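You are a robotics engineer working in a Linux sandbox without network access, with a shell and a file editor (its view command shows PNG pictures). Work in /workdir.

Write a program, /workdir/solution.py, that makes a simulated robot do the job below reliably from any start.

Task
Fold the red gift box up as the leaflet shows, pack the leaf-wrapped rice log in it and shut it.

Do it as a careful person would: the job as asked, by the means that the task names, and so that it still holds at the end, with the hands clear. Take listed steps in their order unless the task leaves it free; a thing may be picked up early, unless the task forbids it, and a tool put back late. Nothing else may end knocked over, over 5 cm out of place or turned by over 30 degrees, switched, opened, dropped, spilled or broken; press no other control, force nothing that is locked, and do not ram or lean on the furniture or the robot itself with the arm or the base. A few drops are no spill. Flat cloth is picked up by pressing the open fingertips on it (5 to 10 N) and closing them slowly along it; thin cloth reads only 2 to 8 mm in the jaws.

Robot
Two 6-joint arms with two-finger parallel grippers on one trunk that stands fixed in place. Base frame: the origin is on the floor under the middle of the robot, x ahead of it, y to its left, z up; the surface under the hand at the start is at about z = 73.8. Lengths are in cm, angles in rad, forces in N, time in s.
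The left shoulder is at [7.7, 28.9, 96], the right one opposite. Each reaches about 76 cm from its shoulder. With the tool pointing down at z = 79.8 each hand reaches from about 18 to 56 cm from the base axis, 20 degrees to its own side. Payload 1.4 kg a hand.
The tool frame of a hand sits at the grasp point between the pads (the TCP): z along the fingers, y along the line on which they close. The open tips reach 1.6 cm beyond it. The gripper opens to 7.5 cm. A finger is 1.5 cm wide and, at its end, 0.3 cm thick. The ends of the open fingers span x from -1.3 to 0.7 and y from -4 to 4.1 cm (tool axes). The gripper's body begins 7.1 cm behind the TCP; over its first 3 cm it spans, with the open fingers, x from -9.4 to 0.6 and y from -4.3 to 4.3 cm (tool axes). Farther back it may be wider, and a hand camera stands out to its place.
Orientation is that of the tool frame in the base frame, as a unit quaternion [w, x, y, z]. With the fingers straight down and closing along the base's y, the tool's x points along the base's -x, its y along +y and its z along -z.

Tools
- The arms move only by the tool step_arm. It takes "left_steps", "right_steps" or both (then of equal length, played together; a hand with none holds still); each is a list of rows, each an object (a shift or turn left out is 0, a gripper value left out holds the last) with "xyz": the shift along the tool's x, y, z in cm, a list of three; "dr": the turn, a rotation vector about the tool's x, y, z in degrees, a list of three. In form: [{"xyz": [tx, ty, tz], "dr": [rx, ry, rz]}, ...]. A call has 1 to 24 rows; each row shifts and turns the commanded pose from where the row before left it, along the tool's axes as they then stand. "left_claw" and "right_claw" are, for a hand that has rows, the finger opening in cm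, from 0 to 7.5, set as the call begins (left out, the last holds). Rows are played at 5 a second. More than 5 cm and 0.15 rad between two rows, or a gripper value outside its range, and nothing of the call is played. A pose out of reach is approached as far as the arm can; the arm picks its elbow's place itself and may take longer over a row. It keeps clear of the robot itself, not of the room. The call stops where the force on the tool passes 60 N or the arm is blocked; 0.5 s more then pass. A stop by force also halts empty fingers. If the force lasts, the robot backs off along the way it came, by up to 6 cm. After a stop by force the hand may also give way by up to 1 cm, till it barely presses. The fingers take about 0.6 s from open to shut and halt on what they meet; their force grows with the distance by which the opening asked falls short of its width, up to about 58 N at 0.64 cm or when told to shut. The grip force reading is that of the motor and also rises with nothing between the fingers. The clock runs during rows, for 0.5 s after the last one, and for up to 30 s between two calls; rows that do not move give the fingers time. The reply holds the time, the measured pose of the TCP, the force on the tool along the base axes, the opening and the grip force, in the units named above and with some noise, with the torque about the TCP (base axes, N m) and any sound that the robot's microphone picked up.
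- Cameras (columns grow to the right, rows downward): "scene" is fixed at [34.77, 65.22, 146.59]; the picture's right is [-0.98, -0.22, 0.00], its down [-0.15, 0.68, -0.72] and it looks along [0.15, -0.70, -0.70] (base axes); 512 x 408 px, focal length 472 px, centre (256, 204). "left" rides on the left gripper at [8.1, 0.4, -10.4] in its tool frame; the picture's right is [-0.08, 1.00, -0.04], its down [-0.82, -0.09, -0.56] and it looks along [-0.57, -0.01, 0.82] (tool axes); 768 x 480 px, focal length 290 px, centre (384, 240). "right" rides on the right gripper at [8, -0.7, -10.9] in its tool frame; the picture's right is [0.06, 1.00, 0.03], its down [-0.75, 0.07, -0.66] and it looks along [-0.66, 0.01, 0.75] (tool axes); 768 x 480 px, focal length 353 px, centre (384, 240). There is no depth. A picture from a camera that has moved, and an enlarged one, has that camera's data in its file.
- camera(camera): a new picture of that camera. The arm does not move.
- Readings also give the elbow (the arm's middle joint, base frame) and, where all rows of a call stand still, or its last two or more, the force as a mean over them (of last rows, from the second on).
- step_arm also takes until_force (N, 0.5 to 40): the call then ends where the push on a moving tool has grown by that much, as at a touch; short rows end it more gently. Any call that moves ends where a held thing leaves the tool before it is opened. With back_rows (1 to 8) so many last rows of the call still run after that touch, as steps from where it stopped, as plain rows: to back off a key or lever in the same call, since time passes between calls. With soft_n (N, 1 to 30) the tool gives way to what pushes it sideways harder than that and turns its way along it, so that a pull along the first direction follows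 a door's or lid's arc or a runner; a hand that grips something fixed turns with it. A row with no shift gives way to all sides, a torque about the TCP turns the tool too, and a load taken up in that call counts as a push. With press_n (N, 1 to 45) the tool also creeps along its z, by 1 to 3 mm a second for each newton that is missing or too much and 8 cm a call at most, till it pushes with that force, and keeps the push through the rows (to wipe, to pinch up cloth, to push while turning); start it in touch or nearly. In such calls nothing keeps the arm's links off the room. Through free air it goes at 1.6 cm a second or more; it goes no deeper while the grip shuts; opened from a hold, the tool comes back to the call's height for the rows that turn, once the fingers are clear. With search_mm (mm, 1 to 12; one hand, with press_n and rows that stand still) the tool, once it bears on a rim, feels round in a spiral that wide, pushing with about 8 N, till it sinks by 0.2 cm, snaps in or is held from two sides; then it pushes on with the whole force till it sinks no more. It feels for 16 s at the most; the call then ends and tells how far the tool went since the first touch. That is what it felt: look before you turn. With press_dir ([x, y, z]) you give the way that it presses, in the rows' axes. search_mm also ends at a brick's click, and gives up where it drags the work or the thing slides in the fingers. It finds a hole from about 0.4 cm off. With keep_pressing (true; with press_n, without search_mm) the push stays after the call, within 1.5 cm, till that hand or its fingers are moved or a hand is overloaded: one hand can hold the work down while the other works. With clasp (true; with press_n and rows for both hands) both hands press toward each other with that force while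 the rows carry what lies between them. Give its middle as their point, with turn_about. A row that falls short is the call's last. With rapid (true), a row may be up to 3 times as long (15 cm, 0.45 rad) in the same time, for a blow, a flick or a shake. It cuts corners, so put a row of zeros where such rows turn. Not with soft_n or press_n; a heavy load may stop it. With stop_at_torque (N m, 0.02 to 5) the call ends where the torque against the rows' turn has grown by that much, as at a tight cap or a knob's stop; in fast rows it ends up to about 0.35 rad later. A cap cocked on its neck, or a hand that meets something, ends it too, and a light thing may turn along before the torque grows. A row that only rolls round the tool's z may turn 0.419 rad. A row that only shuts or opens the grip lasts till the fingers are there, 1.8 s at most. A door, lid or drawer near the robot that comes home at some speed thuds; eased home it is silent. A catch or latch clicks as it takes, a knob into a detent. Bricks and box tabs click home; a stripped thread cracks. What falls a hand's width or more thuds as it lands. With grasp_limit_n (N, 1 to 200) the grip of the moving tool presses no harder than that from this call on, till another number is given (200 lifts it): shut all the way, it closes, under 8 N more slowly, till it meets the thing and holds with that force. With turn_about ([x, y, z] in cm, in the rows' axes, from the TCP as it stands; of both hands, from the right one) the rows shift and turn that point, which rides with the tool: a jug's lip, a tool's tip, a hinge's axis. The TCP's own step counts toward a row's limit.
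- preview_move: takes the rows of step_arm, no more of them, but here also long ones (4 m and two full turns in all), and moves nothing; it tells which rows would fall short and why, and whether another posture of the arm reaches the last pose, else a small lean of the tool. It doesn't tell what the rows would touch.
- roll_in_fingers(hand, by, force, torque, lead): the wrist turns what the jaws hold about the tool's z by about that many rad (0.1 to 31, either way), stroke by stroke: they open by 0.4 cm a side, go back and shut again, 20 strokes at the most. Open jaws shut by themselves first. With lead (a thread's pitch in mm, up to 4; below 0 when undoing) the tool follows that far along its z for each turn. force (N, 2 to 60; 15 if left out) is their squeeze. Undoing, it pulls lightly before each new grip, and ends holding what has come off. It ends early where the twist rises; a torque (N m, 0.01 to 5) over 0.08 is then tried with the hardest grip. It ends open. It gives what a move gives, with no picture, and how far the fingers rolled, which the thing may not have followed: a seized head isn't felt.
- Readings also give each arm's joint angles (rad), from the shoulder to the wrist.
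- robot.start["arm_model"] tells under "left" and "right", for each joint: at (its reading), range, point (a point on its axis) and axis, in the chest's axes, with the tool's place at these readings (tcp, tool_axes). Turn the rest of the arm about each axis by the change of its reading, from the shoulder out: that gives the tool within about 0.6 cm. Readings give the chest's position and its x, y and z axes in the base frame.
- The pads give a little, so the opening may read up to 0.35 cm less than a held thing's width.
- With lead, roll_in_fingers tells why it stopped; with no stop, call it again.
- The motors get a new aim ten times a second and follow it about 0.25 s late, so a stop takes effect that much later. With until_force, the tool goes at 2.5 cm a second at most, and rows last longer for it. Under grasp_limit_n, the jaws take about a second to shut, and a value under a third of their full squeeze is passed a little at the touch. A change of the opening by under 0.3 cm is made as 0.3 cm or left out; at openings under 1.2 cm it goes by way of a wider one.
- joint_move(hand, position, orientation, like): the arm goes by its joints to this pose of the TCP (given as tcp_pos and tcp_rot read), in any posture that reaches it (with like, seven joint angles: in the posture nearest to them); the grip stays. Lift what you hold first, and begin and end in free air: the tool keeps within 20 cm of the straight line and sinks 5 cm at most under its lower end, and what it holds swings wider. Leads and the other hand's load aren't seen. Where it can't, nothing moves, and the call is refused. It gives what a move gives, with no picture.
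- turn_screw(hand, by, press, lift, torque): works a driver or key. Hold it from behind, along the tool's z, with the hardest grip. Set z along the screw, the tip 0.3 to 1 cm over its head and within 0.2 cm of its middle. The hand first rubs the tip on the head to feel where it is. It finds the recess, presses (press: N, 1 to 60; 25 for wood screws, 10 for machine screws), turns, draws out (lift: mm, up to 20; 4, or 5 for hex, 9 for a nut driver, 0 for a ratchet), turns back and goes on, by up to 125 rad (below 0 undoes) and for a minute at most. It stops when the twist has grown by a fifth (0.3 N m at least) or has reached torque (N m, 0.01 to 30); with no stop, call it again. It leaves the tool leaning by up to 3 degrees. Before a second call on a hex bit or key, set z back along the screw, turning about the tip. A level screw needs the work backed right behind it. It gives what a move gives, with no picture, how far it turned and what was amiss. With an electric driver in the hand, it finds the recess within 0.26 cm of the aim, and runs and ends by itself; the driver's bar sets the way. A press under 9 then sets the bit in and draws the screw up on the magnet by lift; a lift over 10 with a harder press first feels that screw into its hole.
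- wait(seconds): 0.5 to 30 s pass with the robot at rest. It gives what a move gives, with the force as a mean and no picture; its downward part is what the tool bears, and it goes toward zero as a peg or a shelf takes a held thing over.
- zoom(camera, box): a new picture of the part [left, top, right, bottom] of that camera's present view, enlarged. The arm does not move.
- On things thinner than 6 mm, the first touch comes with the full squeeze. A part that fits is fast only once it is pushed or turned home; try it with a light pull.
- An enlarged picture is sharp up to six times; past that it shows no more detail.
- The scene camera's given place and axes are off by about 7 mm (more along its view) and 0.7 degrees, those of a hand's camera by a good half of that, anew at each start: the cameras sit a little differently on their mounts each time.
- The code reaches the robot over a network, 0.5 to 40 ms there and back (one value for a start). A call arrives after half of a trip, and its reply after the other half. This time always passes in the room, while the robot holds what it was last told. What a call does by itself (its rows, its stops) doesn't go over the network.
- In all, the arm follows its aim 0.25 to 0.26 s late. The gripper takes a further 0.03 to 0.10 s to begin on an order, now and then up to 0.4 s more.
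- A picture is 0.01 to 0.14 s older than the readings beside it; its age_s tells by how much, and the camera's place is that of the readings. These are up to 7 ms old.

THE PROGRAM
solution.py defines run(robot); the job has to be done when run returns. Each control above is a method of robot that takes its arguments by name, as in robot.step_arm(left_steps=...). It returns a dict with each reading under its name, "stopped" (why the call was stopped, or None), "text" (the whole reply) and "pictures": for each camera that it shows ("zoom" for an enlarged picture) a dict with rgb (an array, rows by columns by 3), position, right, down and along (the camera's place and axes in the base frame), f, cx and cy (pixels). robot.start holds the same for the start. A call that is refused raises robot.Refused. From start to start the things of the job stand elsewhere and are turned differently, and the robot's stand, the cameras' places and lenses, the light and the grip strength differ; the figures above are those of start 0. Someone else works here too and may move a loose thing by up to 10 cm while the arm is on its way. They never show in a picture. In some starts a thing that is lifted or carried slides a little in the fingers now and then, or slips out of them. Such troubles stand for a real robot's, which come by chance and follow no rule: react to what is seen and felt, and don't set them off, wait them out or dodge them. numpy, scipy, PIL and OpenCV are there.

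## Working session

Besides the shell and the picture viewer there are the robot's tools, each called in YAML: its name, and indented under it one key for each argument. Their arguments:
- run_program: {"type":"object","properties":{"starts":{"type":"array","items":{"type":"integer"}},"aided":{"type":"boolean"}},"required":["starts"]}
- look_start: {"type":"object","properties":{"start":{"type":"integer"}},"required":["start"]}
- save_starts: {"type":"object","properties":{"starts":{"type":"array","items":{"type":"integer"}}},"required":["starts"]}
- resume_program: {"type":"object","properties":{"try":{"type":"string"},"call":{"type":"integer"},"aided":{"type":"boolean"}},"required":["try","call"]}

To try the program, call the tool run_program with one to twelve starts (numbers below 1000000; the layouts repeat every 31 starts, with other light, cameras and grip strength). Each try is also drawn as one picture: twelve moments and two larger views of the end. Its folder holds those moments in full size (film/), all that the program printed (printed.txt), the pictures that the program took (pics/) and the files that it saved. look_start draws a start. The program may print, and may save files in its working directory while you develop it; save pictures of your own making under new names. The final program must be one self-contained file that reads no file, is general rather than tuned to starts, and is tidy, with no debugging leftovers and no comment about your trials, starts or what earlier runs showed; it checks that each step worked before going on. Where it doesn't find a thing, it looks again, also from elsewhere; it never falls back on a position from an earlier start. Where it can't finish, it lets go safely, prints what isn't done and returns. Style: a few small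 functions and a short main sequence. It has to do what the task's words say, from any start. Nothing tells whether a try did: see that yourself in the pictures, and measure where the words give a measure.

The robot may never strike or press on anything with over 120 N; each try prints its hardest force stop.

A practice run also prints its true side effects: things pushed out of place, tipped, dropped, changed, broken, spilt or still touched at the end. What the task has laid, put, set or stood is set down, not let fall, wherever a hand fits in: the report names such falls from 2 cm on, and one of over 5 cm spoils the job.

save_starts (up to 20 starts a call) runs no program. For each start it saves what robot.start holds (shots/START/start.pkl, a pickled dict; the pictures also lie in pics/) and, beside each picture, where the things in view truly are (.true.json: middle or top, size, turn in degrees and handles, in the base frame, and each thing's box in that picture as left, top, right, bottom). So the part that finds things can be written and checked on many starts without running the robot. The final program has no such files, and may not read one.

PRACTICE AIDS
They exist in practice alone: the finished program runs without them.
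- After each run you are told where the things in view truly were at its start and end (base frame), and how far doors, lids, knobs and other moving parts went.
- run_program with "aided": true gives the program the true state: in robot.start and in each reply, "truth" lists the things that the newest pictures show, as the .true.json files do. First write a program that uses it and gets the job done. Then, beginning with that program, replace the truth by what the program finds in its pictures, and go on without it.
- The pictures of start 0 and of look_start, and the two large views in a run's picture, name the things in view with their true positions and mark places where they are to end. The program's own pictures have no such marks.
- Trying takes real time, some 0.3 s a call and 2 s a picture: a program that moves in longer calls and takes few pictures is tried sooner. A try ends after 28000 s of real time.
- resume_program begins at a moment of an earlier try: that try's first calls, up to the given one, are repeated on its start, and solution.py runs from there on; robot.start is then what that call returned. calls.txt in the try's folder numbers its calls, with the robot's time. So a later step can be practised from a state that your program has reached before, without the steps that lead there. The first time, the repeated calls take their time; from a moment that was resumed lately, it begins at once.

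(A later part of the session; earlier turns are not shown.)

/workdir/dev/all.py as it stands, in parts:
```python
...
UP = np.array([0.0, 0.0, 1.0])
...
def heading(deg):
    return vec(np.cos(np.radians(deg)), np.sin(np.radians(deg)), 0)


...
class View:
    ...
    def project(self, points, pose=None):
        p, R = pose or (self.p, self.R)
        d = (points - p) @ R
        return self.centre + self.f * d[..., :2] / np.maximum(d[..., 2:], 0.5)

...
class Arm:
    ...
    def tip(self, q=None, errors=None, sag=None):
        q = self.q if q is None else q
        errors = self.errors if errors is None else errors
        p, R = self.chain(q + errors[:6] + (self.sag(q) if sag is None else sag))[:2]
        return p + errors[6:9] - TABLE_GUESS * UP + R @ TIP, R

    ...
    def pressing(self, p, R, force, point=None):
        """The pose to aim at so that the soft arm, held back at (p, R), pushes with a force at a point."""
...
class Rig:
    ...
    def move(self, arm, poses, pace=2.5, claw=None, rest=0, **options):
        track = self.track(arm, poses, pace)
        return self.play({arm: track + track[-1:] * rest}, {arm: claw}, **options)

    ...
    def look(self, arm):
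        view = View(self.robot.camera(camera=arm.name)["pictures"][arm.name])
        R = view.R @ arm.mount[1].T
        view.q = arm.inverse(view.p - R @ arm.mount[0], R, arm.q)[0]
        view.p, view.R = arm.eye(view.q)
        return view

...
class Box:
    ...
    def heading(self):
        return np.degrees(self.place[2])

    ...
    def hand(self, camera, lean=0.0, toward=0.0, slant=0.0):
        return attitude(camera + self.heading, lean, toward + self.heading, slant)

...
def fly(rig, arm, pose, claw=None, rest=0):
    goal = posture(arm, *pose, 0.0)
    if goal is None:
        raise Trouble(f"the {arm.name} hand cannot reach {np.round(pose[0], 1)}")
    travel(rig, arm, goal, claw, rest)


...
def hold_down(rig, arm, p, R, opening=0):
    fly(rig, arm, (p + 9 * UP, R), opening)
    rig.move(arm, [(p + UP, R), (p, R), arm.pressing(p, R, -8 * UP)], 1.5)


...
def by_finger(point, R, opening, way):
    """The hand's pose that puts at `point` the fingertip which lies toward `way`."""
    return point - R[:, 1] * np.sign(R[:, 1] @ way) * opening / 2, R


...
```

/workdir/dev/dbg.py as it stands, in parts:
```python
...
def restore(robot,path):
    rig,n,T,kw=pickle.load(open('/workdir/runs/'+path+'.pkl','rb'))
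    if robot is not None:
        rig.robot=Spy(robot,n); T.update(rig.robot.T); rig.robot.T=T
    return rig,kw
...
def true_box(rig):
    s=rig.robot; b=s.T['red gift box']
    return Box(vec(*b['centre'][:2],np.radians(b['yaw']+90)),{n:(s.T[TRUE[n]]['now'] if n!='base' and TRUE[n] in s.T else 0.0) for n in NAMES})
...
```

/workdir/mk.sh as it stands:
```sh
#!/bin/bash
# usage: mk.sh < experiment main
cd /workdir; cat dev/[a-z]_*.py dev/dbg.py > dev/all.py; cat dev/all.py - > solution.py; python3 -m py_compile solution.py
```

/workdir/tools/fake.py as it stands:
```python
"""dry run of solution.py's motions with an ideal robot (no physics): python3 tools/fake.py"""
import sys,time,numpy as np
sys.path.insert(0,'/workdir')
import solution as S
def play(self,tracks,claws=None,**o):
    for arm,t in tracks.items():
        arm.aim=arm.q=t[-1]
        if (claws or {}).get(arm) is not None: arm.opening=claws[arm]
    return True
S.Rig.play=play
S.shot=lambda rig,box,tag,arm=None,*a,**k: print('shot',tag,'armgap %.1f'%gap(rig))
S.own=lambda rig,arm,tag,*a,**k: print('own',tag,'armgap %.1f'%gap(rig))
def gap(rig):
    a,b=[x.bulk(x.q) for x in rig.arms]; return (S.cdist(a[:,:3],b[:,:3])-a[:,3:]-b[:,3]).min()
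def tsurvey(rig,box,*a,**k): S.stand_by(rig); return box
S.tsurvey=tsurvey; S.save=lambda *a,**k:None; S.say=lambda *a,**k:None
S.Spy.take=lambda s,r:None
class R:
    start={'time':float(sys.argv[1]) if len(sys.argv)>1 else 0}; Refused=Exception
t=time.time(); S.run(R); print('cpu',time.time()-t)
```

run_program:
  starts: [0,7,9,21]
  aided: true

```text
start 0: the program ran to its end; ended at 399 s after 244 calls; force stops 0; side effects: gift box is still touched; picture: runs/062_start0/film.png
truly, at the start (base frame, cm): red gift box middle [42.1, 5.6, 73.9], turned -86.0 degrees; leaf-wrapped rice log middle [56.2, -11.8, 76.0], turned -72.0 degrees; red gift box inside top [42.5, 5.6, 74.0], turned -86.0 degrees; red gift box left front ear middle [33.7, 16.1, 73.9], turned to -0.0 degrees (shut 90.0, open 0.0); red gift box front wall middle [34.2, 5.1, 73.9], turned to -0.0 degrees (shut 90.0, open 0.0); red gift box right inner wall middle [43.2, -12.4, 73.9], turned to -0.0 degrees (shut 90.0, open 0.0); red gift box right wall top middle [43.1, -9.4, 73.9], turned to -0.0 degrees (shut 90.0, open 0.0); red gift box left outer wall middle [41.4, 17.5, 73.9], turned to -0.0 degrees (shut 90.0, open 0.0); red gift box right front ear middle [35.1, -5.9, 73.9], turned to -0.0 degrees (shut 90.0, open 0.0); red gift box left wall top middle [41.2, 20.6, 73.9], turned to -0.0 degrees (shut 90.0, open 0.0); red gift box right outer wall middle [42.9, -6.3, 73.9], turned to -0.0 degrees (shut 90.0, open 0.0); red gift box left inner wall middle [41.0, 23.6, 73.9], turned to -0.0 degrees (shut 90.0, open 0.0); red gift box left back ear middle [49.2, 17.1, 73.9], turned to -0.0 degrees (shut 90.0, open 0.0); red gift box back wall middle [50.1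, 6.1, 73.9], turned to -0.0 degrees (shut 90.0, open 0.0); red gift box right back ear middle [50.6, -5.0, 73.9], turned to -0.0 degrees (shut 90.0, open 0.0); filter chamber middle [44.2, -40.7, 76.5], turned -90.0 degrees
truly, at the end (base frame, cm): red gift box middle [45.3, 10.7, 73.9], turned 0.0 degrees; leaf-wrapped rice log middle [61.6, -18.7, 76.0], turned -52.0 degrees; red gift box inside top [45.3, 11.1, 74.0], turned 0.0 degrees; red gift box front wall middle [45.3, 5.3, 76.7], turned to 84.0 degrees (shut 90.0, open 0.0); red gift box back wall middle [45.3, 18.6, 73.9], turned to 0.0 degrees (shut 90.0, open 0.0); red gift box left outer wall middle [33.3, 10.7, 73.9], turned to 0.0 degrees (shut 90.0, open 0.0); red gift box left front ear middle [34.2, 5.3, 76.5], turned to -1.2 degrees (shut 90.0, open 0.0); red gift box left back ear middle [34.3, 18.5, 73.9], turned to 0.0 degrees (shut 90.0, open 0.0); red gift box left wall top middle [30.3, 10.7, 73.9], turned to 0.0 degrees (shut 90.0, open 0.0); red gift box right outer wall middle [57.2, 10.6, 73.9], turned to 0.1 degrees (shut 90.0, open 0.0); red gift box left inner wall middle [27.2, 10.7, 73.9], turned to 0.0 degrees (shut 90.0, open 0.0); red gift box right front ear middle [56.3, 5.2, 76.5], turned to -1.2 degrees (shut 90.0, open 0.0); red gift box lid middle [45.3, 26.5, 73.9], turned to -0.0 degrees (shut 90.0, open 0.0); red gift box right back ear middle [56.4, 18.4, 73.9], turned to 0.0 degrees (shut 90.0, open 0.0); red gift box left lid wing middle [35.0, 26.6, 73.9], turned to 0.6 degrees (shut 90.0, open 0.0); red gift box right wall top middle [60.3, 10.6, 73.9], turned to 0.2 degrees (shut 90.0, open 0.0)
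truly, parts that move: red gift box left front ear turns from 90 (shut) to 0 (open) degrees: -0 at the start, -15 to -0 on the way, -1.2 at the end; red gift box front wall turns from 90 (shut) to 0 (open) degrees: -0 at the start, -0 to 146.2 on the way, 84 at the end; red gift box right inner wall turns from 90 (shut) to 0 (open) degrees: -0 at the start, -0 to -0 on the way, 0 at the end; red gift box right wall top turns from 90 (shut) to 0 (open) degrees: -0 at the start, -0 to 0.3 on the way, 0.2 at the end; red gift box left outer wall turns from 90 (shut) to 0 (open) degrees: -0 at the start, -0 to 0.1 on the way, 0 at the end; red gift box right front ear turns from 90 (shut) to 0 (open) degrees: -0 at the start, -15 to -0 on the way, -1.2 at the end; red gift box left wall top turns from 90 (shut) to 0 (open) degrees: -0 at the start, -0 to -0 on the way, 0 at the end; red gift box right outer wall turns from 90 (shut) to 0 (open) degrees: -0 at the start, -0 to 0.2 on the way, 0.1 at the end
#39 cal [42.48  4.67] 4.0  [45.  3.] [ 63.64 -19.22   0.7 ] box [42.1, 5.6, 73.9] 4 t0 
[array([-0.03, -0.02,  0.  ,  0.08, -0.04,  0.03,  1.86, -1.02, -0.51,  0.03, -0.19, -0.24,  0.  , -0.  , -0.  ]), array([-0.01, -0.04,  0.01,  0.07, -0.02, -0.03,  2.3 , -0.72, -0.73, -0.59,  0.44,  1.17,  0.  ,  0.  , -0.  ])]
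[array([-0.03, -0.03, -0.  ,  0.08, -0.04,  0.02,  1.83, -1.06, -0.59, -0.01, -0.2 , -0.2 ,  0.  , -0.  , -0.  ]), array([ 0.  , -0.03, -0.  ,  0.08, -0.01, -0.02,  2.45, -1.18, -0.84, -0.6 ,  0.46,  1.18,  0.  ,  0.  , -0.  ])]
off [ 0.37 -0.94  0.01]
#164 survey [45.95  6.38] 91.8 box [45.6, 7.3, 73.9] 91 t0 
SAVED set_up call 164
   pry front 0 143 |6.28 -0.41 t-1.0 F6 g4 |5.94 -0.40 t14.2 F11 g4 |2.25 -0.03 t55.9 F4 g0 |0.00 -0.22 t34.8 F3 g0 
#177 survey [45.92  7.38] 91.3 box [45.6, 8.2, 73.9] 91 t0 F=9
   pry front 9 143 |6.73 -0.81 t-0.8 F6 g7 |6.38 -0.83 t14.1 F9 g8 |4.90 -0.82 t58.0 F12 g11 |4.00 0.07 t36.1 F7 g9 
#190 survey [46.    8.59] 91.3 box [45.7, 9.4, 73.9] 91 t0 F=37
   pry front 37 143 |4.51 -0.33 t-1.4 F6 g4 |3.46 -0.17 t14.4 F13 g19 |3.49 -0.75 t58.7 F12 g5 |3.46 -0.15 t35.1 F4 g2 
#203 survey [45.9   9.28] 91.2 box [45.6, 10.1, 73.9] 91 t0 F=60
   pry front 60 143 |1.40 -0.47 t-3.5 F6 g3 |1.19 -0.73 t13.8 F8 g3 |0.24 -0.51 t57.4 F12 g7 |0.20 -0.27 t35.1 F5 g4 
#216 survey [45.64 10.4 ] 90.1 box [45.4, 11.3, 73.9] 90 t0 F=85
SAVED raise_front call 216
   pry tuck 0 60 |5.37 -0.15 t-2.0 F5 g6 |5.33 -0.34 t12.9 F10 g4 |2.44 0.16 t40.1 F10 g0 |0.00 0.78 t24.2 F-0 g13 
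#229 survey [45.27 10.02] 89.9 box [45.1, 11.0, 73.9] 89 t0 F=84 tuck=7
   pry tuck 7 60 |5.22 -0.15 t-1.9 F6 g5 |5.17 -0.27 t13.2 F8 g3 |4.84 -0.51 t41.0 F12 g5 |4.84 0.05 t23.7 F5 g5 
#242 survey [45.33  9.47] 90.2 box [45.1, 10.5, 73.9] 90 t0 tuck=23
TROUBLE the left hand cannot reach [43.7 36.3  8.3] [('run', 1449), ('stages', 1445), ('raise_back', 1267), ('lift_lid', 994), ('fly', 779)]

start 7: the program ran to its end; ended at 303 s after 226 calls; force stops 0; side effects: none; picture: runs/062_start7/film.png
truly, at the start (base frame, cm): red gift box middle [57.2, 23.4, 75.1], turned 79.0 degrees; leaf-wrapped rice log middle [67.1, -1.6, 77.2], turned 101.0 degrees; red gift box inside top [56.8, 23.4, 75.2], turned 79.0 degrees; glass with sweet milk middle [45.4, -50.0, 79.2], turned -34.0 degrees; red gift box tuck flap middle [34.3, 27.9, 75.1], turned to 0.0 degrees (shut 90.0, open 0.0); red gift box left lid wing middle [39.5, 16.3, 75.1], turned to -0.0 degrees (shut 90.0, open 0.0); red gift box lid middle [41.7, 26.5, 75.1], turned to -0.0 degrees (shut 90.0, open 0.0); red gift box back wall middle [49.4, 24.9, 75.1], turned to -0.0 degrees (shut 90.0, open 0.0); filter chamber middle [53.3, -37.3, 77.7], turned -35.0 degrees; red gift box left back ear middle [47.4, 14.0, 75.1], turned to -0.0 degrees (shut 90.0, open 0.0); red gift box right lid wing middle [43.6, 36.6, 75.1], turned to -0.0 degrees (shut 90.0, open 0.0); red gift box right back ear middle [51.7, 35.7, 75.1], turned to -0.0 degrees (shut 90.0, open 0.0); red gift box left outer wall middle [54.8, 11.6, 75.1], turned to 0.0 degrees (shut 90.0, open 0.0); red gift box left wall top middle [54.2, 8.6, 75.1], turned to -0.0 degrees (shut 90.0, open 0.0); red gift box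 left inner wall middle [53.6, 5.7, 75.1], turned to -0.0 degrees (shut 90.0, open 0.0); red gift box right outer wall middle [59.5, 35.1, 75.1], turned to -0.0 degrees (shut 90.0, open 0.0)
truly, at the end (base frame, cm): red gift box middle [47.2, 5.4, 75.1], turned 12.0 degrees; leaf-wrapped rice log middle [64.9, -17.6, 77.2], turned 131.0 degrees; red gift box inside top [47.1, 5.8, 75.2], turned 12.0 degrees; red gift box left lid wing middle [33.7, 18.7, 75.1], turned to 0.1 degrees (shut 90.0, open 0.0); red gift box tuck flap middle [42.2, 28.2, 75.1], turned to 0.1 degrees (shut 90.0, open 0.0); red gift box left back ear middle [34.7, 10.6, 75.1], turned to 0.1 degrees (shut 90.0, open 0.0); red gift box lid middle [43.8, 20.8, 75.1], turned to 0.0 degrees (shut 90.0, open 0.0); red gift box back wall middle [45.5, 13.2, 75.1], turned to -0.0 degrees (shut 90.0, open 0.0); red gift box left wall top middle [32.5, 2.2, 75.1], turned to 0.1 degrees (shut 90.0, open 0.0); red gift box left inner wall middle [29.6, 1.5, 75.1], turned to 0.0 degrees (shut 90.0, open 0.0); red gift box left outer wall middle [35.5, 2.8, 75.1], turned to 0.0 degrees (shut 90.0, open 0.0); red gift box left front ear middle [38.1, -4.6, 75.1], turned to 0.1 degrees (shut 90.0, open 0.0); glass with sweet milk middle [45.4, -50.0, 79.2], turned -34.0 degrees; filter chamber middle [53.3, -37.3, 77.7], turned -35.0 degrees; red gift box right lid wing middle [53.9, 23.2, 75.1], turned to 0.1 degrees (shut 90.0, open 0.0); red gift box right back ear middle [56.4, 15.4, 75.1], turned to 0.1 degrees (shut 90.0, open 0.0)
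truly, parts that move: red gift box tuck flap turns from 90 (shut) to 0 (open) degrees: 0 at the start, 0 to 0.1 on the way, 0.1 at the end; red gift box left lid wing turns from 90 (shut) to 0 (open) degrees: -0 at the start, -0 to 0.1 on the way, 0.1 at the end; red gift box lid turns from 90 (shut) to 0 (open) degrees: -0 at the start, -0 to 0.2 on the way, 0 at the end; red gift box back wall turns from 90 (shut) to 0 (open) degrees: -0 at the start, -0.1 to -0 on the way, -0 at the end; red gift box left back ear turns from 90 (shut) to 0 (open) degrees: -0 at the start, -0 to 0.1 on the way, 0.1 at the end; red gift box right lid wing turns from 90 (shut) to 0 (open) degrees: -0 at the start, -0.1 to 0.1 on the way, 0.1 at the end; red gift box right back ear turns from 90 (shut) to 0 (open) degrees: -0 at the start, -0 to 0.1 on the way, 0.1 at the end; red gift box left outer wall turns from 90 (shut) to 0 (open) degrees: 0 at the start, 0 to 0 on the way, 0 at the end
#39 cal [56.85 23.38] 168.3  [45.  3.] [ 63.64 -19.22   0.7 ] box [57.2, 23.4, 75.1] 169 t0 
[array([ 0.02, -0.03, -0.  ,  0.  ,  0.06, -0.05, -0.17, -0.31, -1.28,  0.14, -0.04, -0.23, -0.01, -0.01, -0.01]), array([ 0.  , -0.03, -0.  , -0.05, -0.02,  0.11, -1.8 , -0.5 , -1.74, -0.03,  0.  ,  0.15, -0.  ,  0.01,  0.  ])]
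   !! call 49 stopped in row 5 (right hand): the held thing left the tool; the commanded pose is now the measured one ['stopped in row 5 (right hand): the held thing left the tool; the commanded pose is now the measured one']
TROUBLE the flat box could not be slid into reach [('run', 1449), ('stages', 1445), ('set_up', 1247), ('bring_blank', 922)]

start 9: the program ran to its end; ended at 519 s after 297 calls; force stops 0; side effects: none; picture: runs/062_start9/film.png
truly, at the start (base frame, cm): red gift box middle [34.0, 15.9, 75.0], turned -149.0 degrees; leaf-wrapped rice log middle [39.8, -15.7, 77.1], turned 148.0 degrees; red gift box inside top [34.2, 15.6, 75.1], turned -149.0 degrees; filter chamber middle [34.9, -42.4, 77.5], turned -50.0 degrees; red gift box front wall middle [29.9, 22.7, 75.0], turned to -0.0 degrees (shut 90.0, open 0.0); red gift box left front ear middle [39.4, 28.3, 75.0], turned to -0.0 degrees (shut 90.0, open 0.0); red gift box left outer wall middle [44.2, 22.1, 75.0], turned to -0.0 degrees (shut 90.0, open 0.0); red gift box back wall middle [38.1, 9.1, 75.0], turned to -0.1 degrees (shut 90.0, open 0.0); glass with sweet milk middle [29.9, -57.3, 78.9], turned -107.0 degrees; red gift box left wall top middle [46.8, 23.7, 75.0], turned to -0.0 degrees (shut 90.0, open 0.0); red gift box right front ear middle [20.5, 16.8, 75.0], turned to -0.0 degrees (shut 90.0, open 0.0); red gift box right outer wall middle [23.8, 9.7, 75.0], turned to -0.0 degrees (shut 90.0, open 0.0); red gift box left back ear middle [47.5, 15.0, 75.1], turned to -0.0 degrees (shut 90.0, open 0.0); red gift box left inner wall middle [49.4, 25.3, 75.0], turned to -0.0 degrees (shut 90.0, open 0.0); red gift box right back ear middle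 [28.6, 3.5, 75.0], turned to -0.0 degrees (shut 90.0, open 0.0); red gift box right wall top middle [21.1, 8.1, 75.0], turned to -0.0 degrees (shut 90.0, open 0.0)
truly, at the end (base frame, cm): red gift box middle [41.9, 9.0, 75.0], turned -1.0 degrees; leaf-wrapped rice log middle [58.9, -19.1, 77.1], turned 130.0 degrees; red gift box inside top [41.9, 9.4, 75.1], turned -1.0 degrees; red gift box left lid wing middle [31.8, 25.0, 75.0], turned to 0.1 degrees (shut 90.0, open 0.0); red gift box left back ear middle [30.9, 16.9, 75.0], turned to 0.0 degrees (shut 90.0, open 0.0); filter chamber middle [34.9, -42.4, 77.5], turned -50.0 degrees; red gift box lid middle [42.1, 24.7, 75.0], turned to -0.0 degrees (shut 90.0, open 0.0); red gift box tuck flap middle [42.2, 32.3, 75.0], turned to 0.0 degrees (shut 90.0, open 0.0); red gift box left wall top middle [26.9, 9.2, 75.0], turned to 0.1 degrees (shut 90.0, open 0.0); red gift box left inner wall middle [23.9, 9.2, 75.1], turned to -0.0 degrees (shut 90.0, open 0.0); red gift box back wall middle [42.0, 16.9, 75.0], turned to -0.0 degrees (shut 90.0, open 0.0); red gift box left outer wall middle [30.0, 9.1, 75.0], turned to 0.0 degrees (shut 90.0, open 0.0); red gift box right lid wing middle [52.5, 24.7, 75.0], turned to 0.1 degrees (shut 90.0, open 0.0); red gift box left front ear middle [30.7, 1.3, 75.0], turned to 0.0 degrees (shut 90.0, open 0.0); glass with sweet milk middle [29.9, -57.3, 78.9], turned -107.0 degrees; red gift box right back ear middle [53.1, 16.6, 75.0], turned to 0.1 degrees (shut 90.0, open 0.0)
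truly, parts that move: red gift box front wall turns from 90 (shut) to 0 (open) degrees: -0 at the start, -0 to 0.4 on the way, 0.1 at the end; red gift box left front ear turns from 90 (shut) to 0 (open) degrees: -0 at the start, -0 to -0 on the way, 0 at the end; red gift box left outer wall turns from 90 (shut) to 0 (open) degrees: -0 at the start, -0 to 0.1 on the way, 0 at the end; red gift box back wall turns from 90 (shut) to 0 (open) degrees: -0.1 at the start, -0.1 to 0 on the way, -0 at the end; red gift box left wall top turns from 90 (shut) to 0 (open) degrees: -0 at the start, -0 to 0.1 on the way, 0.1 at the end; red gift box right front ear turns from 90 (shut) to 0 (open) degrees: -0 at the start, -0 to -0 on the way, 0 at the end; red gift box right outer wall turns from 90 (shut) to 0 (open) degrees: -0 at the start, -0 to 0.1 on the way, 0.1 at the end; red gift box left back ear turns from 90 (shut) to 0 (open) degrees: -0 at the start, -0 to 0.1 on the way, 0 at the end
  3.] [ 57.64 -19.22   0.7 ] box [34.0, 15.9, 75.0] -59 t0 
[array([-0.01, -0.02,  0.02, -0.03, -0.03,  0.05, -0.66,  0.22, -0.73, -0.09, -0.14,  0.67, -0.01, -0.  , -0.01]), array([-0.03, -0.01, -0.01, -0.03, -0.06, -0.03, -1.94, -0.05, -1.15,  0.1 ,  0.31,  0.62, -0.  , -0.01, -0.  ])]
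[array([-0.01, -0.02,  0.01, -0.01, -0.03,  0.05, -0.8 ,  0.34, -1.04, -0.17, -0.11,  0.69, -0.01,  0.  , -0.01]), array([-0.03, -0.01, -0.01, -0.03, -0.06, -0.03, -2.25,  0.19, -1.11,  0.04,  0.33,  0.66, -0.  , -0.  , -0.  ])]
off [-0.85  0.12  0.01]
#167 survey [39.92  6.1 ] 92.4 box [40.8, 6.1, 75.0] 92 t0 
SAVED set_up call 167
   pry front 0 143 |6.07 -0.33 t-1.3 F7 g3 |3.51 0.36 t13.7 F11 g0 |0.00 0.31 t56.8 F7 g3 |0.00 0.19 t35.3 F0 g2 
#180 survey [40.01  6.18] 92.2 box [40.9, 6.1, 75.0] 92 t0 
   pry front 0 143 |5.00 0.43 t-1.2 F7 g4 |1.18 1.88 t14.3 F8 g0 |0.00 0.77 t58.3 F10 g0 |0.00 0.91 t34.9 F4 g0 
#193 survey [40.14  6.81] 91.6 box [41.0, 6.7, 75.0] 92 t0 
   pry front 0 143 |6.44 -0.59 t-1.3 F8 g4 |4.48 -0.04 t14.1 F11 g0 |0.00 0.07 t55.9 F8 g25 |0.00 -0.06 t35.4 F0 g25 
#206 survey [40.26  6.65] 91.5 box [41.1, 6.6, 75.0] 92 t0 
   pry front 0 143 |4.44 0.67 t-1.4 F7 g4 |0.48 2.08 t14.0 F9 g0 |0.00 0.98 t58.8 F13 g24 |0.00 1.11 t34.9 F1 g24 
#219 survey [40.28  7.37] 91.7 box [41.1, 7.3, 75.0] 92 t0 
   pry front 0 143 |6.47 -0.67 t-1.2 F8 g3 |5.03 -0.47 t13.8 F10 g0 |0.00 -0.14 t55.6 F9 g46 |0.00 -0.15 t35.2 F3 g45 
#232 survey [40.24  7.55] 91.6 box [41.1, 7.5, 75.0] 92 t0 
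   pry front 0 143 |6.44 -0.58 t-1.2 F7 g4 |4.00 0.07 t14.0 F10 g0 |0.00 -0.09 t56.5 F9 g46 |0.00 -0.20 t35.2 F3 g45 
#245 survey [40.27  7.5 ] 91.7 box [41.1, 7.4, 75.0] 92 t0 
   pry front 0 143 |5.81 -0.19 t-1.3 F8 g7 |4.48 0.00 t14.4 F11 g0 |0.00 0.28 t55.9 F8 g25 |0.00 0.12 t35.1 F-1 g24 
#258 survey [40.38  8.23] 90.6 box [41.2, 8.2, 75.0] 91 t0 
   pry front 0 143 |5.40 0.06 t-1.3 F6 g3 |2.04 1.40 t14.4 F9 g0 |0.00 0.39 t57.6 F9 g45 |0.00 0.23 t35.0 F5 g45 
#271 survey [40.71  8.61] 89.9 box [41.5, 8.5, 75.0] 90 t0 
   pry front 0 143 |6.44 -0.61 t-1.3 F8 g3 |4.85 -0.21 t13.7 F13 g0 |0.00 -0.03 t55.6 F6 g23 |0.00 -0.14 t35.4 F3 g23 
#284 survey [40.82  8.57] 90.1 box [41.7, 8.5, 75.0] 90 t0 
   pry front 0 143 |6.22 -0.32 t-1.3 F6 g3 |4.33 0.33 t14.3 F7 g0 |0.00 0.40 t56.1 F8 g36 |0.00 0.21 t35.2 F1 g36 
#297 survey [41.06  9.04] 89.2 box [41.9, 9.0, 75.0] 89 t0 
TROUBLE the front wall does not stay up [('run', 1449), ('stages', 1445), ('raise_front', 1254), ('until', 1238)]

start 21: the program ran to its end; ended at 397 s after 240 calls; force stops 0; side effects: gift box is still touched; picture: runs/062_start21/film.png
truly, at the start (base frame, cm): red gift box middle [48.1, 6.6, 74.0], turned -89.0 degrees; leaf-wrapped rice log middle [69.9, -12.1, 76.1], turned -17.0 degrees; red gift box inside top [48.5, 6.6, 74.1], turned -89.0 degrees; glass with sweet milk middle [46.5, -54.7, 78.2], turned -105.0 degrees; filter chamber middle [50.3, -46.7, 76.7], turned -104.0 degrees; coffee serving tray middle [53.8, -70.0, 75.0], turned -124.0 degrees; filter plate middle [68.2, -58.7, 75.0], turned -49.0 degrees; red gift box left inner wall middle [48.0, 24.7, 74.0], turned to -0.0 degrees (shut 90.0, open 0.0); red gift box left front ear middle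 [40.3, 17.6, 74.0], turned to -0.0 degrees (shut 90.0, open 0.0); red gift box left wall top middle [48.0, 21.7, 74.0], turned to -0.0 degrees (shut 90.0, open 0.0); filter press middle [45.2, -89.7, 75.7], turned -91.0 degrees
truly, at the end (base frame, cm): red gift box middle [44.0, 7.4, 74.0], turned -1.0 degrees; leaf-wrapped rice log middle [61.9, -19.0, 76.1], turned -50.0 degrees; red gift box inside top [44.0, 7.8, 74.1], turned -1.0 degrees; red gift box front wall middle [43.9, 2.2, 76.8], turned to 87.9 degrees (shut 90.0, open 0.0); red gift box back wall middle [44.0, 15.4, 74.0], turned to 0.0 degrees (shut 90.0, open 0.0); red gift box left outer wall middle [32.0, 7.5, 74.0], turned to -0.5 degrees (shut 90.0, open 0.0); red gift box left front ear middle [32.9, 2.0, 76.6], turned to -8.8 degrees (shut 90.0, open 0.0); red gift box left back ear middle [33.0, 15.3, 74.0], turned to 0.0 degrees (shut 90.0, open 0.0); red gift box left wall top middle [28.9, 7.6, 73.9], turned to -0.0 degrees (shut 90.0, open 0.0); red gift box right outer wall middle [55.9, 7.3, 74.0], turned to 0.0 degrees (shut 90.0, open 0.0); red gift box lid middle [44.1, 23.2, 74.0], turned to -0.0 degrees (shut 90.0, open 0.0); red gift box left inner wall middle [25.9, 7.6, 73.9], turned to -0.0 degrees (shut 90.0, open 0.0); red gift box right front ear middle [54.9, 1.8, 76.6], turned to -8.8 degrees (shut 90.0, open 0.0); red gift box right back ear middle [55.1, 15.1, 74.0], turned to 0.2 degrees (shut 90.0, open 0.0); red gift box left lid wing middle [33.7, 23.4, 74.0], turned to 0.1 degrees (shut 90.0, open 0.0); red gift box right wall top middle [59.0, 7.3, 74.0], turned to 0.2 degrees (shut 90.0, open 0.0)
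truly, parts that move: red gift box left inner wall turns from 90 (shut) to 0 (open) degrees: -0 at the start, -0 to -0 on the way, -0 at the end; red gift box left front ear turns from 90 (shut) to 0 (open) degrees: -0 at the start, -21.4 to -0 on the way, -8.8 at the end; red gift box left wall top turns from 90 (shut) to 0 (open) degrees: -0 at the start, -0 to -0 on the way, -0 at the end; red gift box left outer wall turns from 90 (shut) to 0 (open) degrees: -0 at the start, -0.5 to -0 on the way, -0.5 at the end; red gift box front wall turns from 90 (shut) to 0 (open) degrees: -0 at the start, -0 to 150.2 on the way, 87.9 at the end; red gift box right front ear turns from 90 (shut) to 0 (open) degrees: -0 at the start, -21.4 to -0 on the way, -8.8 at the end; red gift box right inner wall turns from 90 (shut) to 0 (open) degrees: -0 at the start, -0 to -0 on the way, -0 at the end; red gift box right wall top turns from 90 (shut) to 0 (open) degrees: -0 at the start, -0 to 0.3 on the way, 0.2 at the end
#39 cal [49.1   6.29] 0.6  [45.  3.] [ 63.64 -19.22   0.7 ] box [48.1, 6.6, 74.0] 1 t0 
[array([-0.01, -0.03,  0.01, -0.05, -0.01, -0.07, -0.38, -0.78, -0.24, -0.63, -0.12,  0.54, -0.01, -0.  ,  0.  ]), array([-0.01, -0.03,  0.  ,  0.  , -0.01,  0.02,  0.96, -0.48, -0.22,  0.12, -0.02,  0.29,  0.  ,  0.  ,  0.01])]
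[array([-0.01, -0.02,  0.01, -0.06, -0.01, -0.06, -0.2 , -0.57,  0.31, -0.62, -0.08,  0.53, -0.01, -0.  ,  0.  ]), array([-0.01, -0.03,  0.01, -0.  , -0.01,  0.02,  0.83, -0.43, -0.35,  0.2 , -0.02,  0.18,  0.01,  0.01,  0.01])]
off [ 1.   -0.35 -0.  ]
#160 survey [45.75  6.26] 91.9 box [44.7, 6.6, 74.0] 92 t0 
SAVED set_up call 160
   pry front 0 143 |6.61 -0.70 t-1.4 F7 g3 |5.50 -0.22 t14.3 F11 g5 |5.13 -0.40 t59.1 F13 g5 |5.14 -0.10 t35.7 F7 g5 
#173 survey [45.48  7.77] 92.5 box [44.4, 8.2, 74.0] 92 t0 F=29
   pry front 29 143 |5.35 -0.41 t-1.5 F6 g3 |4.59 -0.25 t14.2 F13 g19 |4.23 -0.35 t59.2 F12 g6 |4.15 0.26 t35.6 F4 g4 
#186 survey [45.66  7.84] 92.7 box [44.6, 8.3, 74.0] 92 t0 F=54
   pry front 54 143 |0.70 0.46 t-3.6 F9 g31 |0.23 0.85 t54.6 F9 g15 |0.16 1.04 t-3.7 F3 g12 
#199 survey [45.48  7.39] 92.5 box [44.4, 7.7, 74.0] 92 t0 F=77
   pry front 77 143 |3.52 -1.97 t-2.3 F7 g3 |3.15 -2.19 t13.5 F11 g4 |1.15 -1.68 t58.1 F10 g4 |0.16 -0.36 t38.2 F8 g22 
#212 survey [45.23  8.53] 89.9 box [44.2, 9.0, 74.0] 90 t0 F=89 eFL=-9 eFR=-9?
SAVED raise_front call 212
   pry tuck 0 60 |5.98 -0.58 t-1.6 F7 g4 |5.67 -0.57 t13.9 F12 g6 |3.31 -0.44 t41.0 F9 g0 |0.00 0.35 t24.5 F4 g0 
#225 survey [45.06  8.04] 89.5 box [44.0, 8.5, 74.0] 89 t0 F=88 tuck=11
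   pry tuck 11 60 |5.83 -0.57 t-1.6 F7 g4 |5.47 -0.47 t14.2 F10 g3 |4.74 -0.54 t42.3 F13 g4 |4.75 -0.18 t24.9 F2 g4 
#238 survey [44.98  6.99] 89.7 box [43.9, 7.4, 74.0] 90 t0 tuck=25
TROUBLE the left hand cannot reach [43.6 33.8  8.3] [('run', 1449), ('stages', 1445), ('raise_back', 1267), ('lift_lid', 994), ('fly', 779)]
```

```bash
cd /workdir
cat >> dev/dbg.py <<'E'
_print=print
def print(*a,**k):
    if 'fake' in sys.argv[0] or sys.argv[0].startswith('/tmp/t'): return _print(*a,**k)
    with open('log.txt','a') as f: _print(*a,file=f,**k)
E
cat > /tmp/main.py <<'E'
def scoop_test(rig,box,lean,press,depth,top,opening=4):
    arm=rig.right; R=box.hand(90,lean,0); out=-heading(box.heading)
    def at(angle,r): 
        u,z,_=r*heading(angle); return by_finger(box.at(-5.09-u,0,z),R,opening,out)
    p,_=at(0,6.7); 
    rig.move(arm,[(p+3*UP,R),(p+0.5*UP,R),arm.pressing(p,R,-press*UP)],1.0,claw=opening)
    rig.move(arm,[arm.pressing(*at(0,5.69-depth),-press*UP)],0.5); a=(arm.tip()[0]-at(0,5.69)[0])@out
    res=[]
    for t in (top/2,top):
        rig.move(arm,[at(t,5.69-depth)],0.5); rig.look(rig.left); res.append((round(true_box(rig).angles['front']),round((arm.tip()[0]-at(0,5.69)[0])@out,2),round(arm.tip()[0][2]-p[2],2)))
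    print('lean',lean,'press',press,'depth',depth,'stopped at %.2f'%a,res,true_box(rig).place)
    rig.move(arm,[at(top,7.5),at(30,7.5),at(35,5),at(-8,4.5),at(35,5)],1.5)
    rig.look(rig.left); t=true_box(rig); box.place=t.place+rig.off; print('   flat',t.angles['front'])
@guarded
def run(robot):
    rig,kw=restore(robot,'062_start9/set_up'); box=rig.box; L,Rt=rig.arms
    hold_down(rig,L,box.at(3.5,0),box.hand(90,20,180,10))
    fly(rig,Rt,(box.at(-10,0,6),box.hand(90,18,0)),4)
    for lean,press,depth in ((18,3,1.5),(30,3,1.5),(45,3,1.5),(10,3,1.5),(18,6,2.2),(30,6,2.2),(18,1.5,1)):
        scoop_test(rig,box,lean,press,depth,20)
E
./mk.sh < /tmp/main.py; sed -i 's/^def tsurvey.*/def survey(rig,*a,**k): S.expect(rig,*a,**k); S.stand_by(rig); return rig.box/; s/S.tsurvey=tsurvey/S.survey=survey/' tools/fake.py; grep -c . runs/062_start7/calls.txt
```

```text
226
```

resume_program:
  try: "062_start9"
  call: 167
  aided: true

```text
start 9: the program ran to its end; ended at 300 s after 59 calls; force stops 0; side effects: gift box is still touched; picture: runs/063_start9/film.png
truly, at the start (base frame, cm): red gift box middle [34.0, 15.9, 75.0], turned -149.0 degrees; leaf-wrapped rice log middle [39.8, -15.7, 77.1], turned 148.0 degrees; red gift box inside top [34.2, 15.6, 75.1], turned -149.0 degrees; filter chamber middle [34.9, -42.4, 77.5], turned -50.0 degrees; red gift box front wall middle [29.9, 22.7, 75.0], turned to -0.0 degrees (shut 90.0, open 0.0); red gift box left front ear middle [39.4, 28.3, 75.0], turned to -0.0 degrees (shut 90.0, open 0.0); red gift box left outer wall middle [44.2, 22.1, 75.0], turned to -0.0 degrees (shut 90.0, open 0.0); red gift box back wall middle [38.1, 9.1, 75.0], turned to -0.1 degrees (shut 90.0,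 open 0.0); glass with sweet milk middle [29.9, -57.3, 78.9], turned -107.0 degrees; red gift box left wall top middle [46.8, 23.7, 75.0], turned to -0.0 degrees (shut 90.0, open 0.0); red gift box right front ear middle [20.5, 16.8, 75.0], turned to -0.0 degrees (shut 90.0, open 0.0); red gift box right outer wall middle [23.8, 9.7, 75.0], turned to -0.0 degrees (shut 90.0, open 0.0); red gift box left back ear middle [47.5, 15.0, 75.1], turned to -0.0 degrees (shut 90.0, open 0.0); red gift box left inner wall middle [49.4, 25.3, 75.0], turned to -0.0 degrees (shut 90.0, open 0.0); red gift box right back ear middle [28.6, 3.5, 75.0], turned to -0.0 degrees (shut 90.0, open 0.0); red gift box right wall top middle [21.1, 8.1, 75.0], turned to -0.0 degrees (shut 90.0, open 0.0)
truly, at the end (base frame, cm): red gift box middle [41.0, 6.1, 75.0], turned 2.0 degrees; leaf-wrapped rice log middle [58.9, -19.1, 77.1], turned 130.0 degrees; red gift box inside top [40.9, 6.5, 75.1], turned 2.0 degrees; red gift box back wall middle [40.6, 14.0, 75.0], turned to 0.0 degrees (shut 90.0, open 0.0); red gift box front wall middle [41.3, -1.8, 75.0], turned to -0.0 degrees (shut 90.0, open 0.0); red gift box left back ear middle [29.6, 13.4, 75.0], turned to 0.0 degrees (shut 90.0, open 0.0); red gift box right front ear middle [52.3, -1.2, 75.0], turned to 0.0 degrees (shut 90.0, open 0.0); red gift box lid middle [40.3, 21.8, 75.0], turned to -0.0 degrees (shut 90.0, open 0.0); red gift box right back ear middle [51.7, 14.3, 75.0], turned to 0.0 degrees (shut 90.0, open 0.0); red gift box left outer wall middle [29.0, 5.6, 75.0], turned to 0.0 degrees (shut 90.0, open 0.0); red gift box left front ear middle [30.2, -2.2, 75.0], turned to 0.0 degrees (shut 90.0, open 0.0);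 red gift box right outer wall middle [52.9, 6.6, 75.0], turned to -0.0 degrees (shut 90.0, open 0.0); red gift box left wall top middle [25.9, 5.4, 75.0], turned to 0.1 degrees (shut 90.0, open 0.0); red gift box left lid wing middle [29.9, 21.5, 75.0], turned to 0.1 degrees (shut 90.0, open 0.0); red gift box right wall top middle [56.0, 6.7, 75.0], turned to 0.4 degrees (shut 90.0, open 0.0); red gift box right lid wing middle [50.6, 22.4, 75.0], turned to 0.1 degrees (shut 90.0, open 0.0)
truly, parts that move: red gift box front wall turns from 90 (shut) to 0 (open) degrees: -0 at the start, -0 to -0 on the way, -0 at the end; red gift box left front ear turns from 90 (shut) to 0 (open) degrees: -0 at the start, -0 to -0 on the way, 0 at the end; red gift box left outer wall turns from 90 (shut) to 0 (open) degrees: -0 at the start, -0 to -0 on the way, 0 at the end; red gift box back wall turns from 90 (shut) to 0 (open) degrees: -0.1 at the start, -0.1 to 0 on the way, 0 at the end; red gift box left wall top turns from 90 (shut) to 0 (open) degrees: -0 at the start, -0 to 0.1 on the way, 0.1 at the end; red gift box right front ear turns from 90 (shut) to 0 (open) degrees: -0 at the start, -0 to -0 on the way, 0 at the end; red gift box right outer wall turns from 90 (shut) to 0 (open) degrees: -0 at the start, -0 to -0 on the way, -0 at the end; red gift box left back ear turns from 90 (shut) to 0 (open) degrees: -0 at the start, -0 to 0.1 on the way, 0 at the end
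```

```bash
cd /workdir && cat $(ls -dt runs/*/ | head -1)log.txt
```

```text
lean 18 press 3 depth 1.5 stopped at 0.06 [(0, np.float64(-1.15), np.float64(0.53)), (0, np.float64(-1.85), np.float64(1.58))] [41.    6.    1.61]
   flat -0.0
lean 30 press 3 depth 1.5 stopped at -0.32 [(0, np.float64(-1.15), np.float64(0.67)), (0, np.float64(-1.72), np.float64(1.49))] [41.    6.    1.61]
   flat -0.0
lean 45 press 3 depth 1.5 stopped at -0.19 [(0, np.float64(-0.38), np.float64(0.3)), (0, np.float64(-1.8), np.float64(1.4))] [41.    6.    1.61]
   flat -0.0
lean 10 press 3 depth 1.5 stopped at 0.15 [(0, np.float64(-1.25), np.float64(0.52)), (0, np.float64(-1.8), np.float64(1.5))] [41.    6.    1.61]
   flat -0.0
lean 18 press 6 depth 2.2 stopped at 0.86 [(0, np.float64(-1.79), np.float64(0.49)), (0, np.float64(-2.42), np.float64(1.17))] [41.    6.    1.61]
   flat -0.0
lean 30 press 6 depth 2.2 stopped at 0.59 [(0, np.float64(-1.87), np.float64(0.6)), (0, np.float64(-2.45), np.float64(1.3))] [41.    6.1   1.61]
   flat -0.0
lean 18 press 1.5 depth 1 stopped at -0.56 [(0, np.float64(-0.82), np.float64(0.62)), (0, np.float64(-1.32), np.float64(1.73))] [41.    6.1   1.61]
   flat -0.0
```

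```bash
cd /workdir && cat > /tmp/main.py <<'E'
def scoop_test(rig,box,lean,slant,press,opening=4):
    arm=rig.right; R=box.hand(90,lean,0,slant); out=-heading(box.heading)
    if lean<0: opening=7.5
    def at(angle,r): 
        u,z,_=r*heading(angle); return by_finger(box.at(-5.09-u,0,z),R,opening,out)
    p,_=at(0,6.3); e=at(0,5.69)[0]
    def where(): d=arm.tip()[0]-e; return d@out,d[2]
    rig.move(arm,[(p+3*UP,R),(p+0.7*UP,R),arm.pressing(p,R,-press*UP)],1.0,claw=opening)
    print('lean',lean,'slant',slant,'press',press,'| %.2f %.2f'%where(),end=' ')
    for d in np.arange(0,3.6,0.35):
        rig.move(arm,[arm.pressing(*at(0,5.69-d),-press*UP)],0.5); print('| %.2f %.2f'%where(),end=' ')
        if where()[0]<-0.8: break
    print('F',arm.force)
    rig.move(arm,[at(t,5.69-d) for t in (3,6,9,12)],0.5); rig.look(rig.left); print('   up %.2f %.2f'%where(),true_box(rig).angles['front'])
    rig.move(arm,[at(20,7.5),at(30,7.5),at(35,5),at(-8,4.5),at(35,5)],1.5)
    t=true_box(rig); box.place=t.place+rig.off
@guarded
def run(robot):
    rig,kw=restore(robot,'062_start9/set_up'); box=rig.box; L,Rt=rig.arms
    hold_down(rig,L,box.at(3.5,0),box.hand(90,20,180,10))
    fly(rig,Rt,(box.at(-10,0,6),box.hand(90,18,0)),4)
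    for a in ((4,0,2),(12,0,2),(24,0,2),(40,0,2),(4,20,2),(4,-20,2),(4,35,2),(4,-30,2),(20,25,2),(20,-25,2)):
        try: scoop_test(rig,box,*a)
        except Trouble as e: print(a,e)
E
./mk.sh < /tmp/main.py
```

```text
(no output)
```

resume_program:
  try: "062_start9"
  call: 167
  aided: true

```text
start 9: the program ran to its end; ended at 318 s after 73 calls; force stops 0; side effects: gift box is still touched; picture: runs/064_start9/film.png
truly, at the start (base frame, cm): red gift box middle [34.0, 15.9, 75.0], turned -149.0 degrees; leaf-wrapped rice log middle [39.8, -15.7, 77.1], turned 148.0 degrees; red gift box inside top [34.2, 15.6, 75.1], turned -149.0 degrees; filter chamber middle [34.9, -42.4, 77.5], turned -50.0 degrees; red gift box front wall middle [29.9, 22.7, 75.0], turned to -0.0 degrees (shut 90.0, open 0.0); red gift box left front ear middle [39.4, 28.3, 75.0], turned to -0.0 degrees (shut 90.0, open 0.0); red gift box left outer wall middle [44.2, 22.1, 75.0], turned to -0.0 degrees (shut 90.0, open 0.0); red gift box back wall middle [38.1, 9.1, 75.0], turned to -0.1 degrees (shut 90.0, open 0.0); glass with sweet milk middle [29.9, -57.3, 78.9], turned -107.0 degrees; red gift box left wall top middle [46.8, 23.7, 75.0], turned to -0.0 degrees (shut 90.0, open 0.0); red gift box right front ear middle [20.5, 16.8, 75.0], turned to -0.0 degrees (shut 90.0, open 0.0); red gift box right outer wall middle [23.8, 9.7, 75.0], turned to -0.0 degrees (shut 90.0, open 0.0); red gift box left back ear middle [47.5, 15.0, 75.1], turned to -0.0 degrees (shut 90.0, open 0.0); red gift box left inner wall middle [49.4, 25.3, 75.0], turned to -0.0 degrees (shut 90.0, open 0.0); red gift box right back ear middle [28.6, 3.5, 75.0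], turned to -0.0 degrees (shut 90.0, open 0.0); red gift box right wall top middle [21.1, 8.1, 75.0], turned to -0.0 degrees (shut 90.0, open 0.0)
truly, at the end (base frame, cm): red gift box middle [41.0, 6.3, 75.0], turned 4.0 degrees; leaf-wrapped rice log middle [58.9, -19.1, 77.1], turned 130.0 degrees; red gift box inside top [41.0, 6.7, 75.1], turned 4.0 degrees; red gift box back wall middle [40.5, 14.3, 75.0], turned to 0.0 degrees (shut 90.0, open 0.0); red gift box front wall middle [41.5, -1.6, 75.0], turned to -0.0 degrees (shut 90.0, open 0.0); red gift box left back ear middle [29.5, 13.4, 75.0], turned to 0.0 degrees (shut 90.0, open 0.0); red gift box left front ear middle [30.5, -2.1, 75.0], turned to 0.0 degrees (shut 90.0, open 0.0); red gift box lid middle [40.0, 22.1, 75.0], turned to -0.0 degrees (shut 90.0, open 0.0); red gift box right back ear middle [51.6, 14.8, 75.0], turned to 0.0 degrees (shut 90.0, open 0.0); red gift box left outer wall middle [29.1, 5.6, 75.0], turned to 0.0 degrees (shut 90.0, open 0.0); red gift box right front ear middle [52.6, -0.7, 75.0], turned to 0.0 degrees (shut 90.0, open 0.0); red gift box right outer wall middle [53.0, 7.1, 75.0], turned to 0.0 degrees (shut 90.0, open 0.0); red gift box left wall top middle [26.0, 5.4, 75.0], turned to 0.1 degrees (shut 90.0, open 0.0); red gift box left lid wing middle [29.7, 21.6, 75.0], turned to 0.1 degrees (shut 90.0, open 0.0); red gift box right wall top middle [56.0, 7.3, 75.0], turned to 0.4 degrees (shut 90.0, open 0.0); red gift box right lid wing middle [50.4, 22.9, 75.0], turned to 0.1 degrees (shut 90.0, open 0.0)
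truly, parts that move: red gift box front wall turns from 90 (shut) to 0 (open) degrees: -0 at the start, -0 to 0.9 on the way, -0 at the end; red gift box left front ear turns from 90 (shut) to 0 (open) degrees: -0 at the start, -0 to -0 on the way, 0 at the end; red gift box left outer wall turns from 90 (shut) to 0 (open) degrees: -0 at the start, -0 to -0 on the way, 0 at the end; red gift box back wall turns from 90 (shut) to 0 (open) degrees: -0.1 at the start, -0.1 to -0 on the way, 0 at the end; red gift box left wall top turns from 90 (shut) to 0 (open) degrees: -0 at the start, -0 to 0.1 on the way, 0.1 at the end; red gift box right front ear turns from 90 (shut) to 0 (open) degrees: -0 at the start, -0 to -0 on the way, 0 at the end; red gift box right outer wall turns from 90 (shut) to 0 (open) degrees: -0 at the start, -0 to -0 on the way, 0 at the end; red gift box left back ear turns from 90 (shut) to 0 (open) degrees: -0 at the start, -0 to -0 on the way, 0 at the end
```

```bash
cd /workdir && cat $(ls -dt runs/*/ | head -1)log.txt
```

```text
lean 4 slant 0 press 2 | 0.82 -0.11 | 0.41 -0.07 | 0.19 -0.12 | -0.29 -0.09 | -0.63 -0.10 | -0.81 -0.09 F [-2.7 -4.3  2.1]
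   up -1.11 0.78 0.1
lean 12 slant 0 press 2 | 0.88 -0.03 | 0.22 -0.02 | 0.14 0.01 | 0.13 -0.08 | -0.12 0.04 | -0.95 -0.01 F [3.7 1.5 3.6]
   up -0.99 0.56 0.0
lean 24 slant 0 press 2 | 0.88 -0.01 | 0.01 0.27 | -0.02 0.04 | -0.06 -0.02 | -0.22 -0.04 | -0.77 -0.03 | -0.99 -0.03 F [-7.2 -7.2  6.6]
   up -1.34 0.47 -0.0
lean 40 slant 0 press 2 | 0.76 0.03 | 0.23 0.05 | 0.12 0.04 | 0.07 0.03 | -0.07 0.10 | -0.19 0.01 | -0.26 0.06 | -0.29 0.02 | -0.51 0.17 | -0.64 0.15 | -2.20 0.19 F [-5.7 -7.6 10.1]
   up -3.07 0.37 -0.0
lean 4 slant 20 press 2 | 0.79 0.21 | 0.39 0.24 | 0.29 0.14 | 0.01 0.15 | -0.39 0.15 | -0.53 0.17 | -1.03 0.21 F [ 3.4 -0.8  1.9]
   up -1.06 0.47 0.9
(4, -20, 2) the right hand cannot reach [40.7 -3.   3.1]
lean 4 slant 35 press 2 | 0.76 0.34 | 0.42 0.37 | 0.29 0.32 | 0.04 0.47 | -0.44 0.37 | -1.03 0.36 F [-2.1 -2.9  6.8]
   up -1.02 0.74 0.1
(4, -30, 2) the right hand cannot reach [40.9 -3.   3.1]
lean 20 slant 25 press 2 | 0.90 0.29 | 0.71 0.30 | 0.59 0.25 | 0.41 0.24 | 0.25 0.29 | -0.91 0.29 F [-2.4 -4.3  6.3]
   up -1.08 0.78 0.0
(20, -25, 2) the right hand cannot reach [40.9 -3.1  3.7]
```

```bash
cd /workdir && cat >> dev/dbg.py <<'E'
def closeup(rig,arm,point,half=30):
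    v=rig.look(arm); c=v.project(point); return rig.robot.zoom(camera=arm.name,box=[int(c[0]-1.6*half),int(c[1]-half),int(c[0]+1.6*half),int(c[1]+half)])
E
cat > /tmp/main.py <<'E'
def scoop_test(rig,box,lean,slant,press,opening=4):
    arm=rig.right; R=box.hand(90,lean,0,slant); out=-heading(box.heading)
    def at(angle,r): 
        u,z,_=r*heading(angle); return by_finger(box.at(-5.09-u,0,z),R,opening,out)
    p,_=at(0,6.3); e=at(0,5.69)[0]
    def where(): d=arm.tip()[0]-e; return d@out,d[2]
    def see(tag):
        q,A=arm.tip(); closeup(rig,arm,q+A[:,1]*np.sign(A[:,1]@out)*arm.opening/2); t=true_box(rig)
        print(tag,'%.2f %.2f'%where(),'open',arm.opening,'F',arm.force,'holder',rig.left.tip()[0],t.place,t.angles['front'])
    rig.move(arm,[(p+3*UP,R),(p+0.7*UP,R),arm.pressing(p,R,-press*UP)],1.0,claw=opening); see('down')
    for d in (1.2,3):
        rig.move(arm,[arm.pressing(*at(0,5.69-d),-press*UP)],0.3); see(d)
    a,A=arm.tip(arm.aim)
    for dz in (0.5,0.9,1.3):
        rig.move(arm,[(a+dz*UP,A)],0.1); see('up %.1f'%dz)
    rig.move(arm,[at(20,7.5),at(30,7.5),at(35,5),at(-8,4.5),at(35,5)],1.5)
    t=true_box(rig); box.place=t.place+rig.off
@guarded
def run(robot):
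    rig,kw=restore(robot,'062_start9/set_up'); box=rig.box; L,Rt=rig.arms
    hold_down(rig,L,box.at(3.5,0),box.hand(90,20,180,10))
    fly(rig,Rt,(box.at(-10,0,6),box.hand(90,18,0)),4)
    for a in ((4,0,3),(20,0,3)): scoop_test(rig,box,*a)
E
./mk.sh < /tmp/main.py
```

```text
(no output)
```

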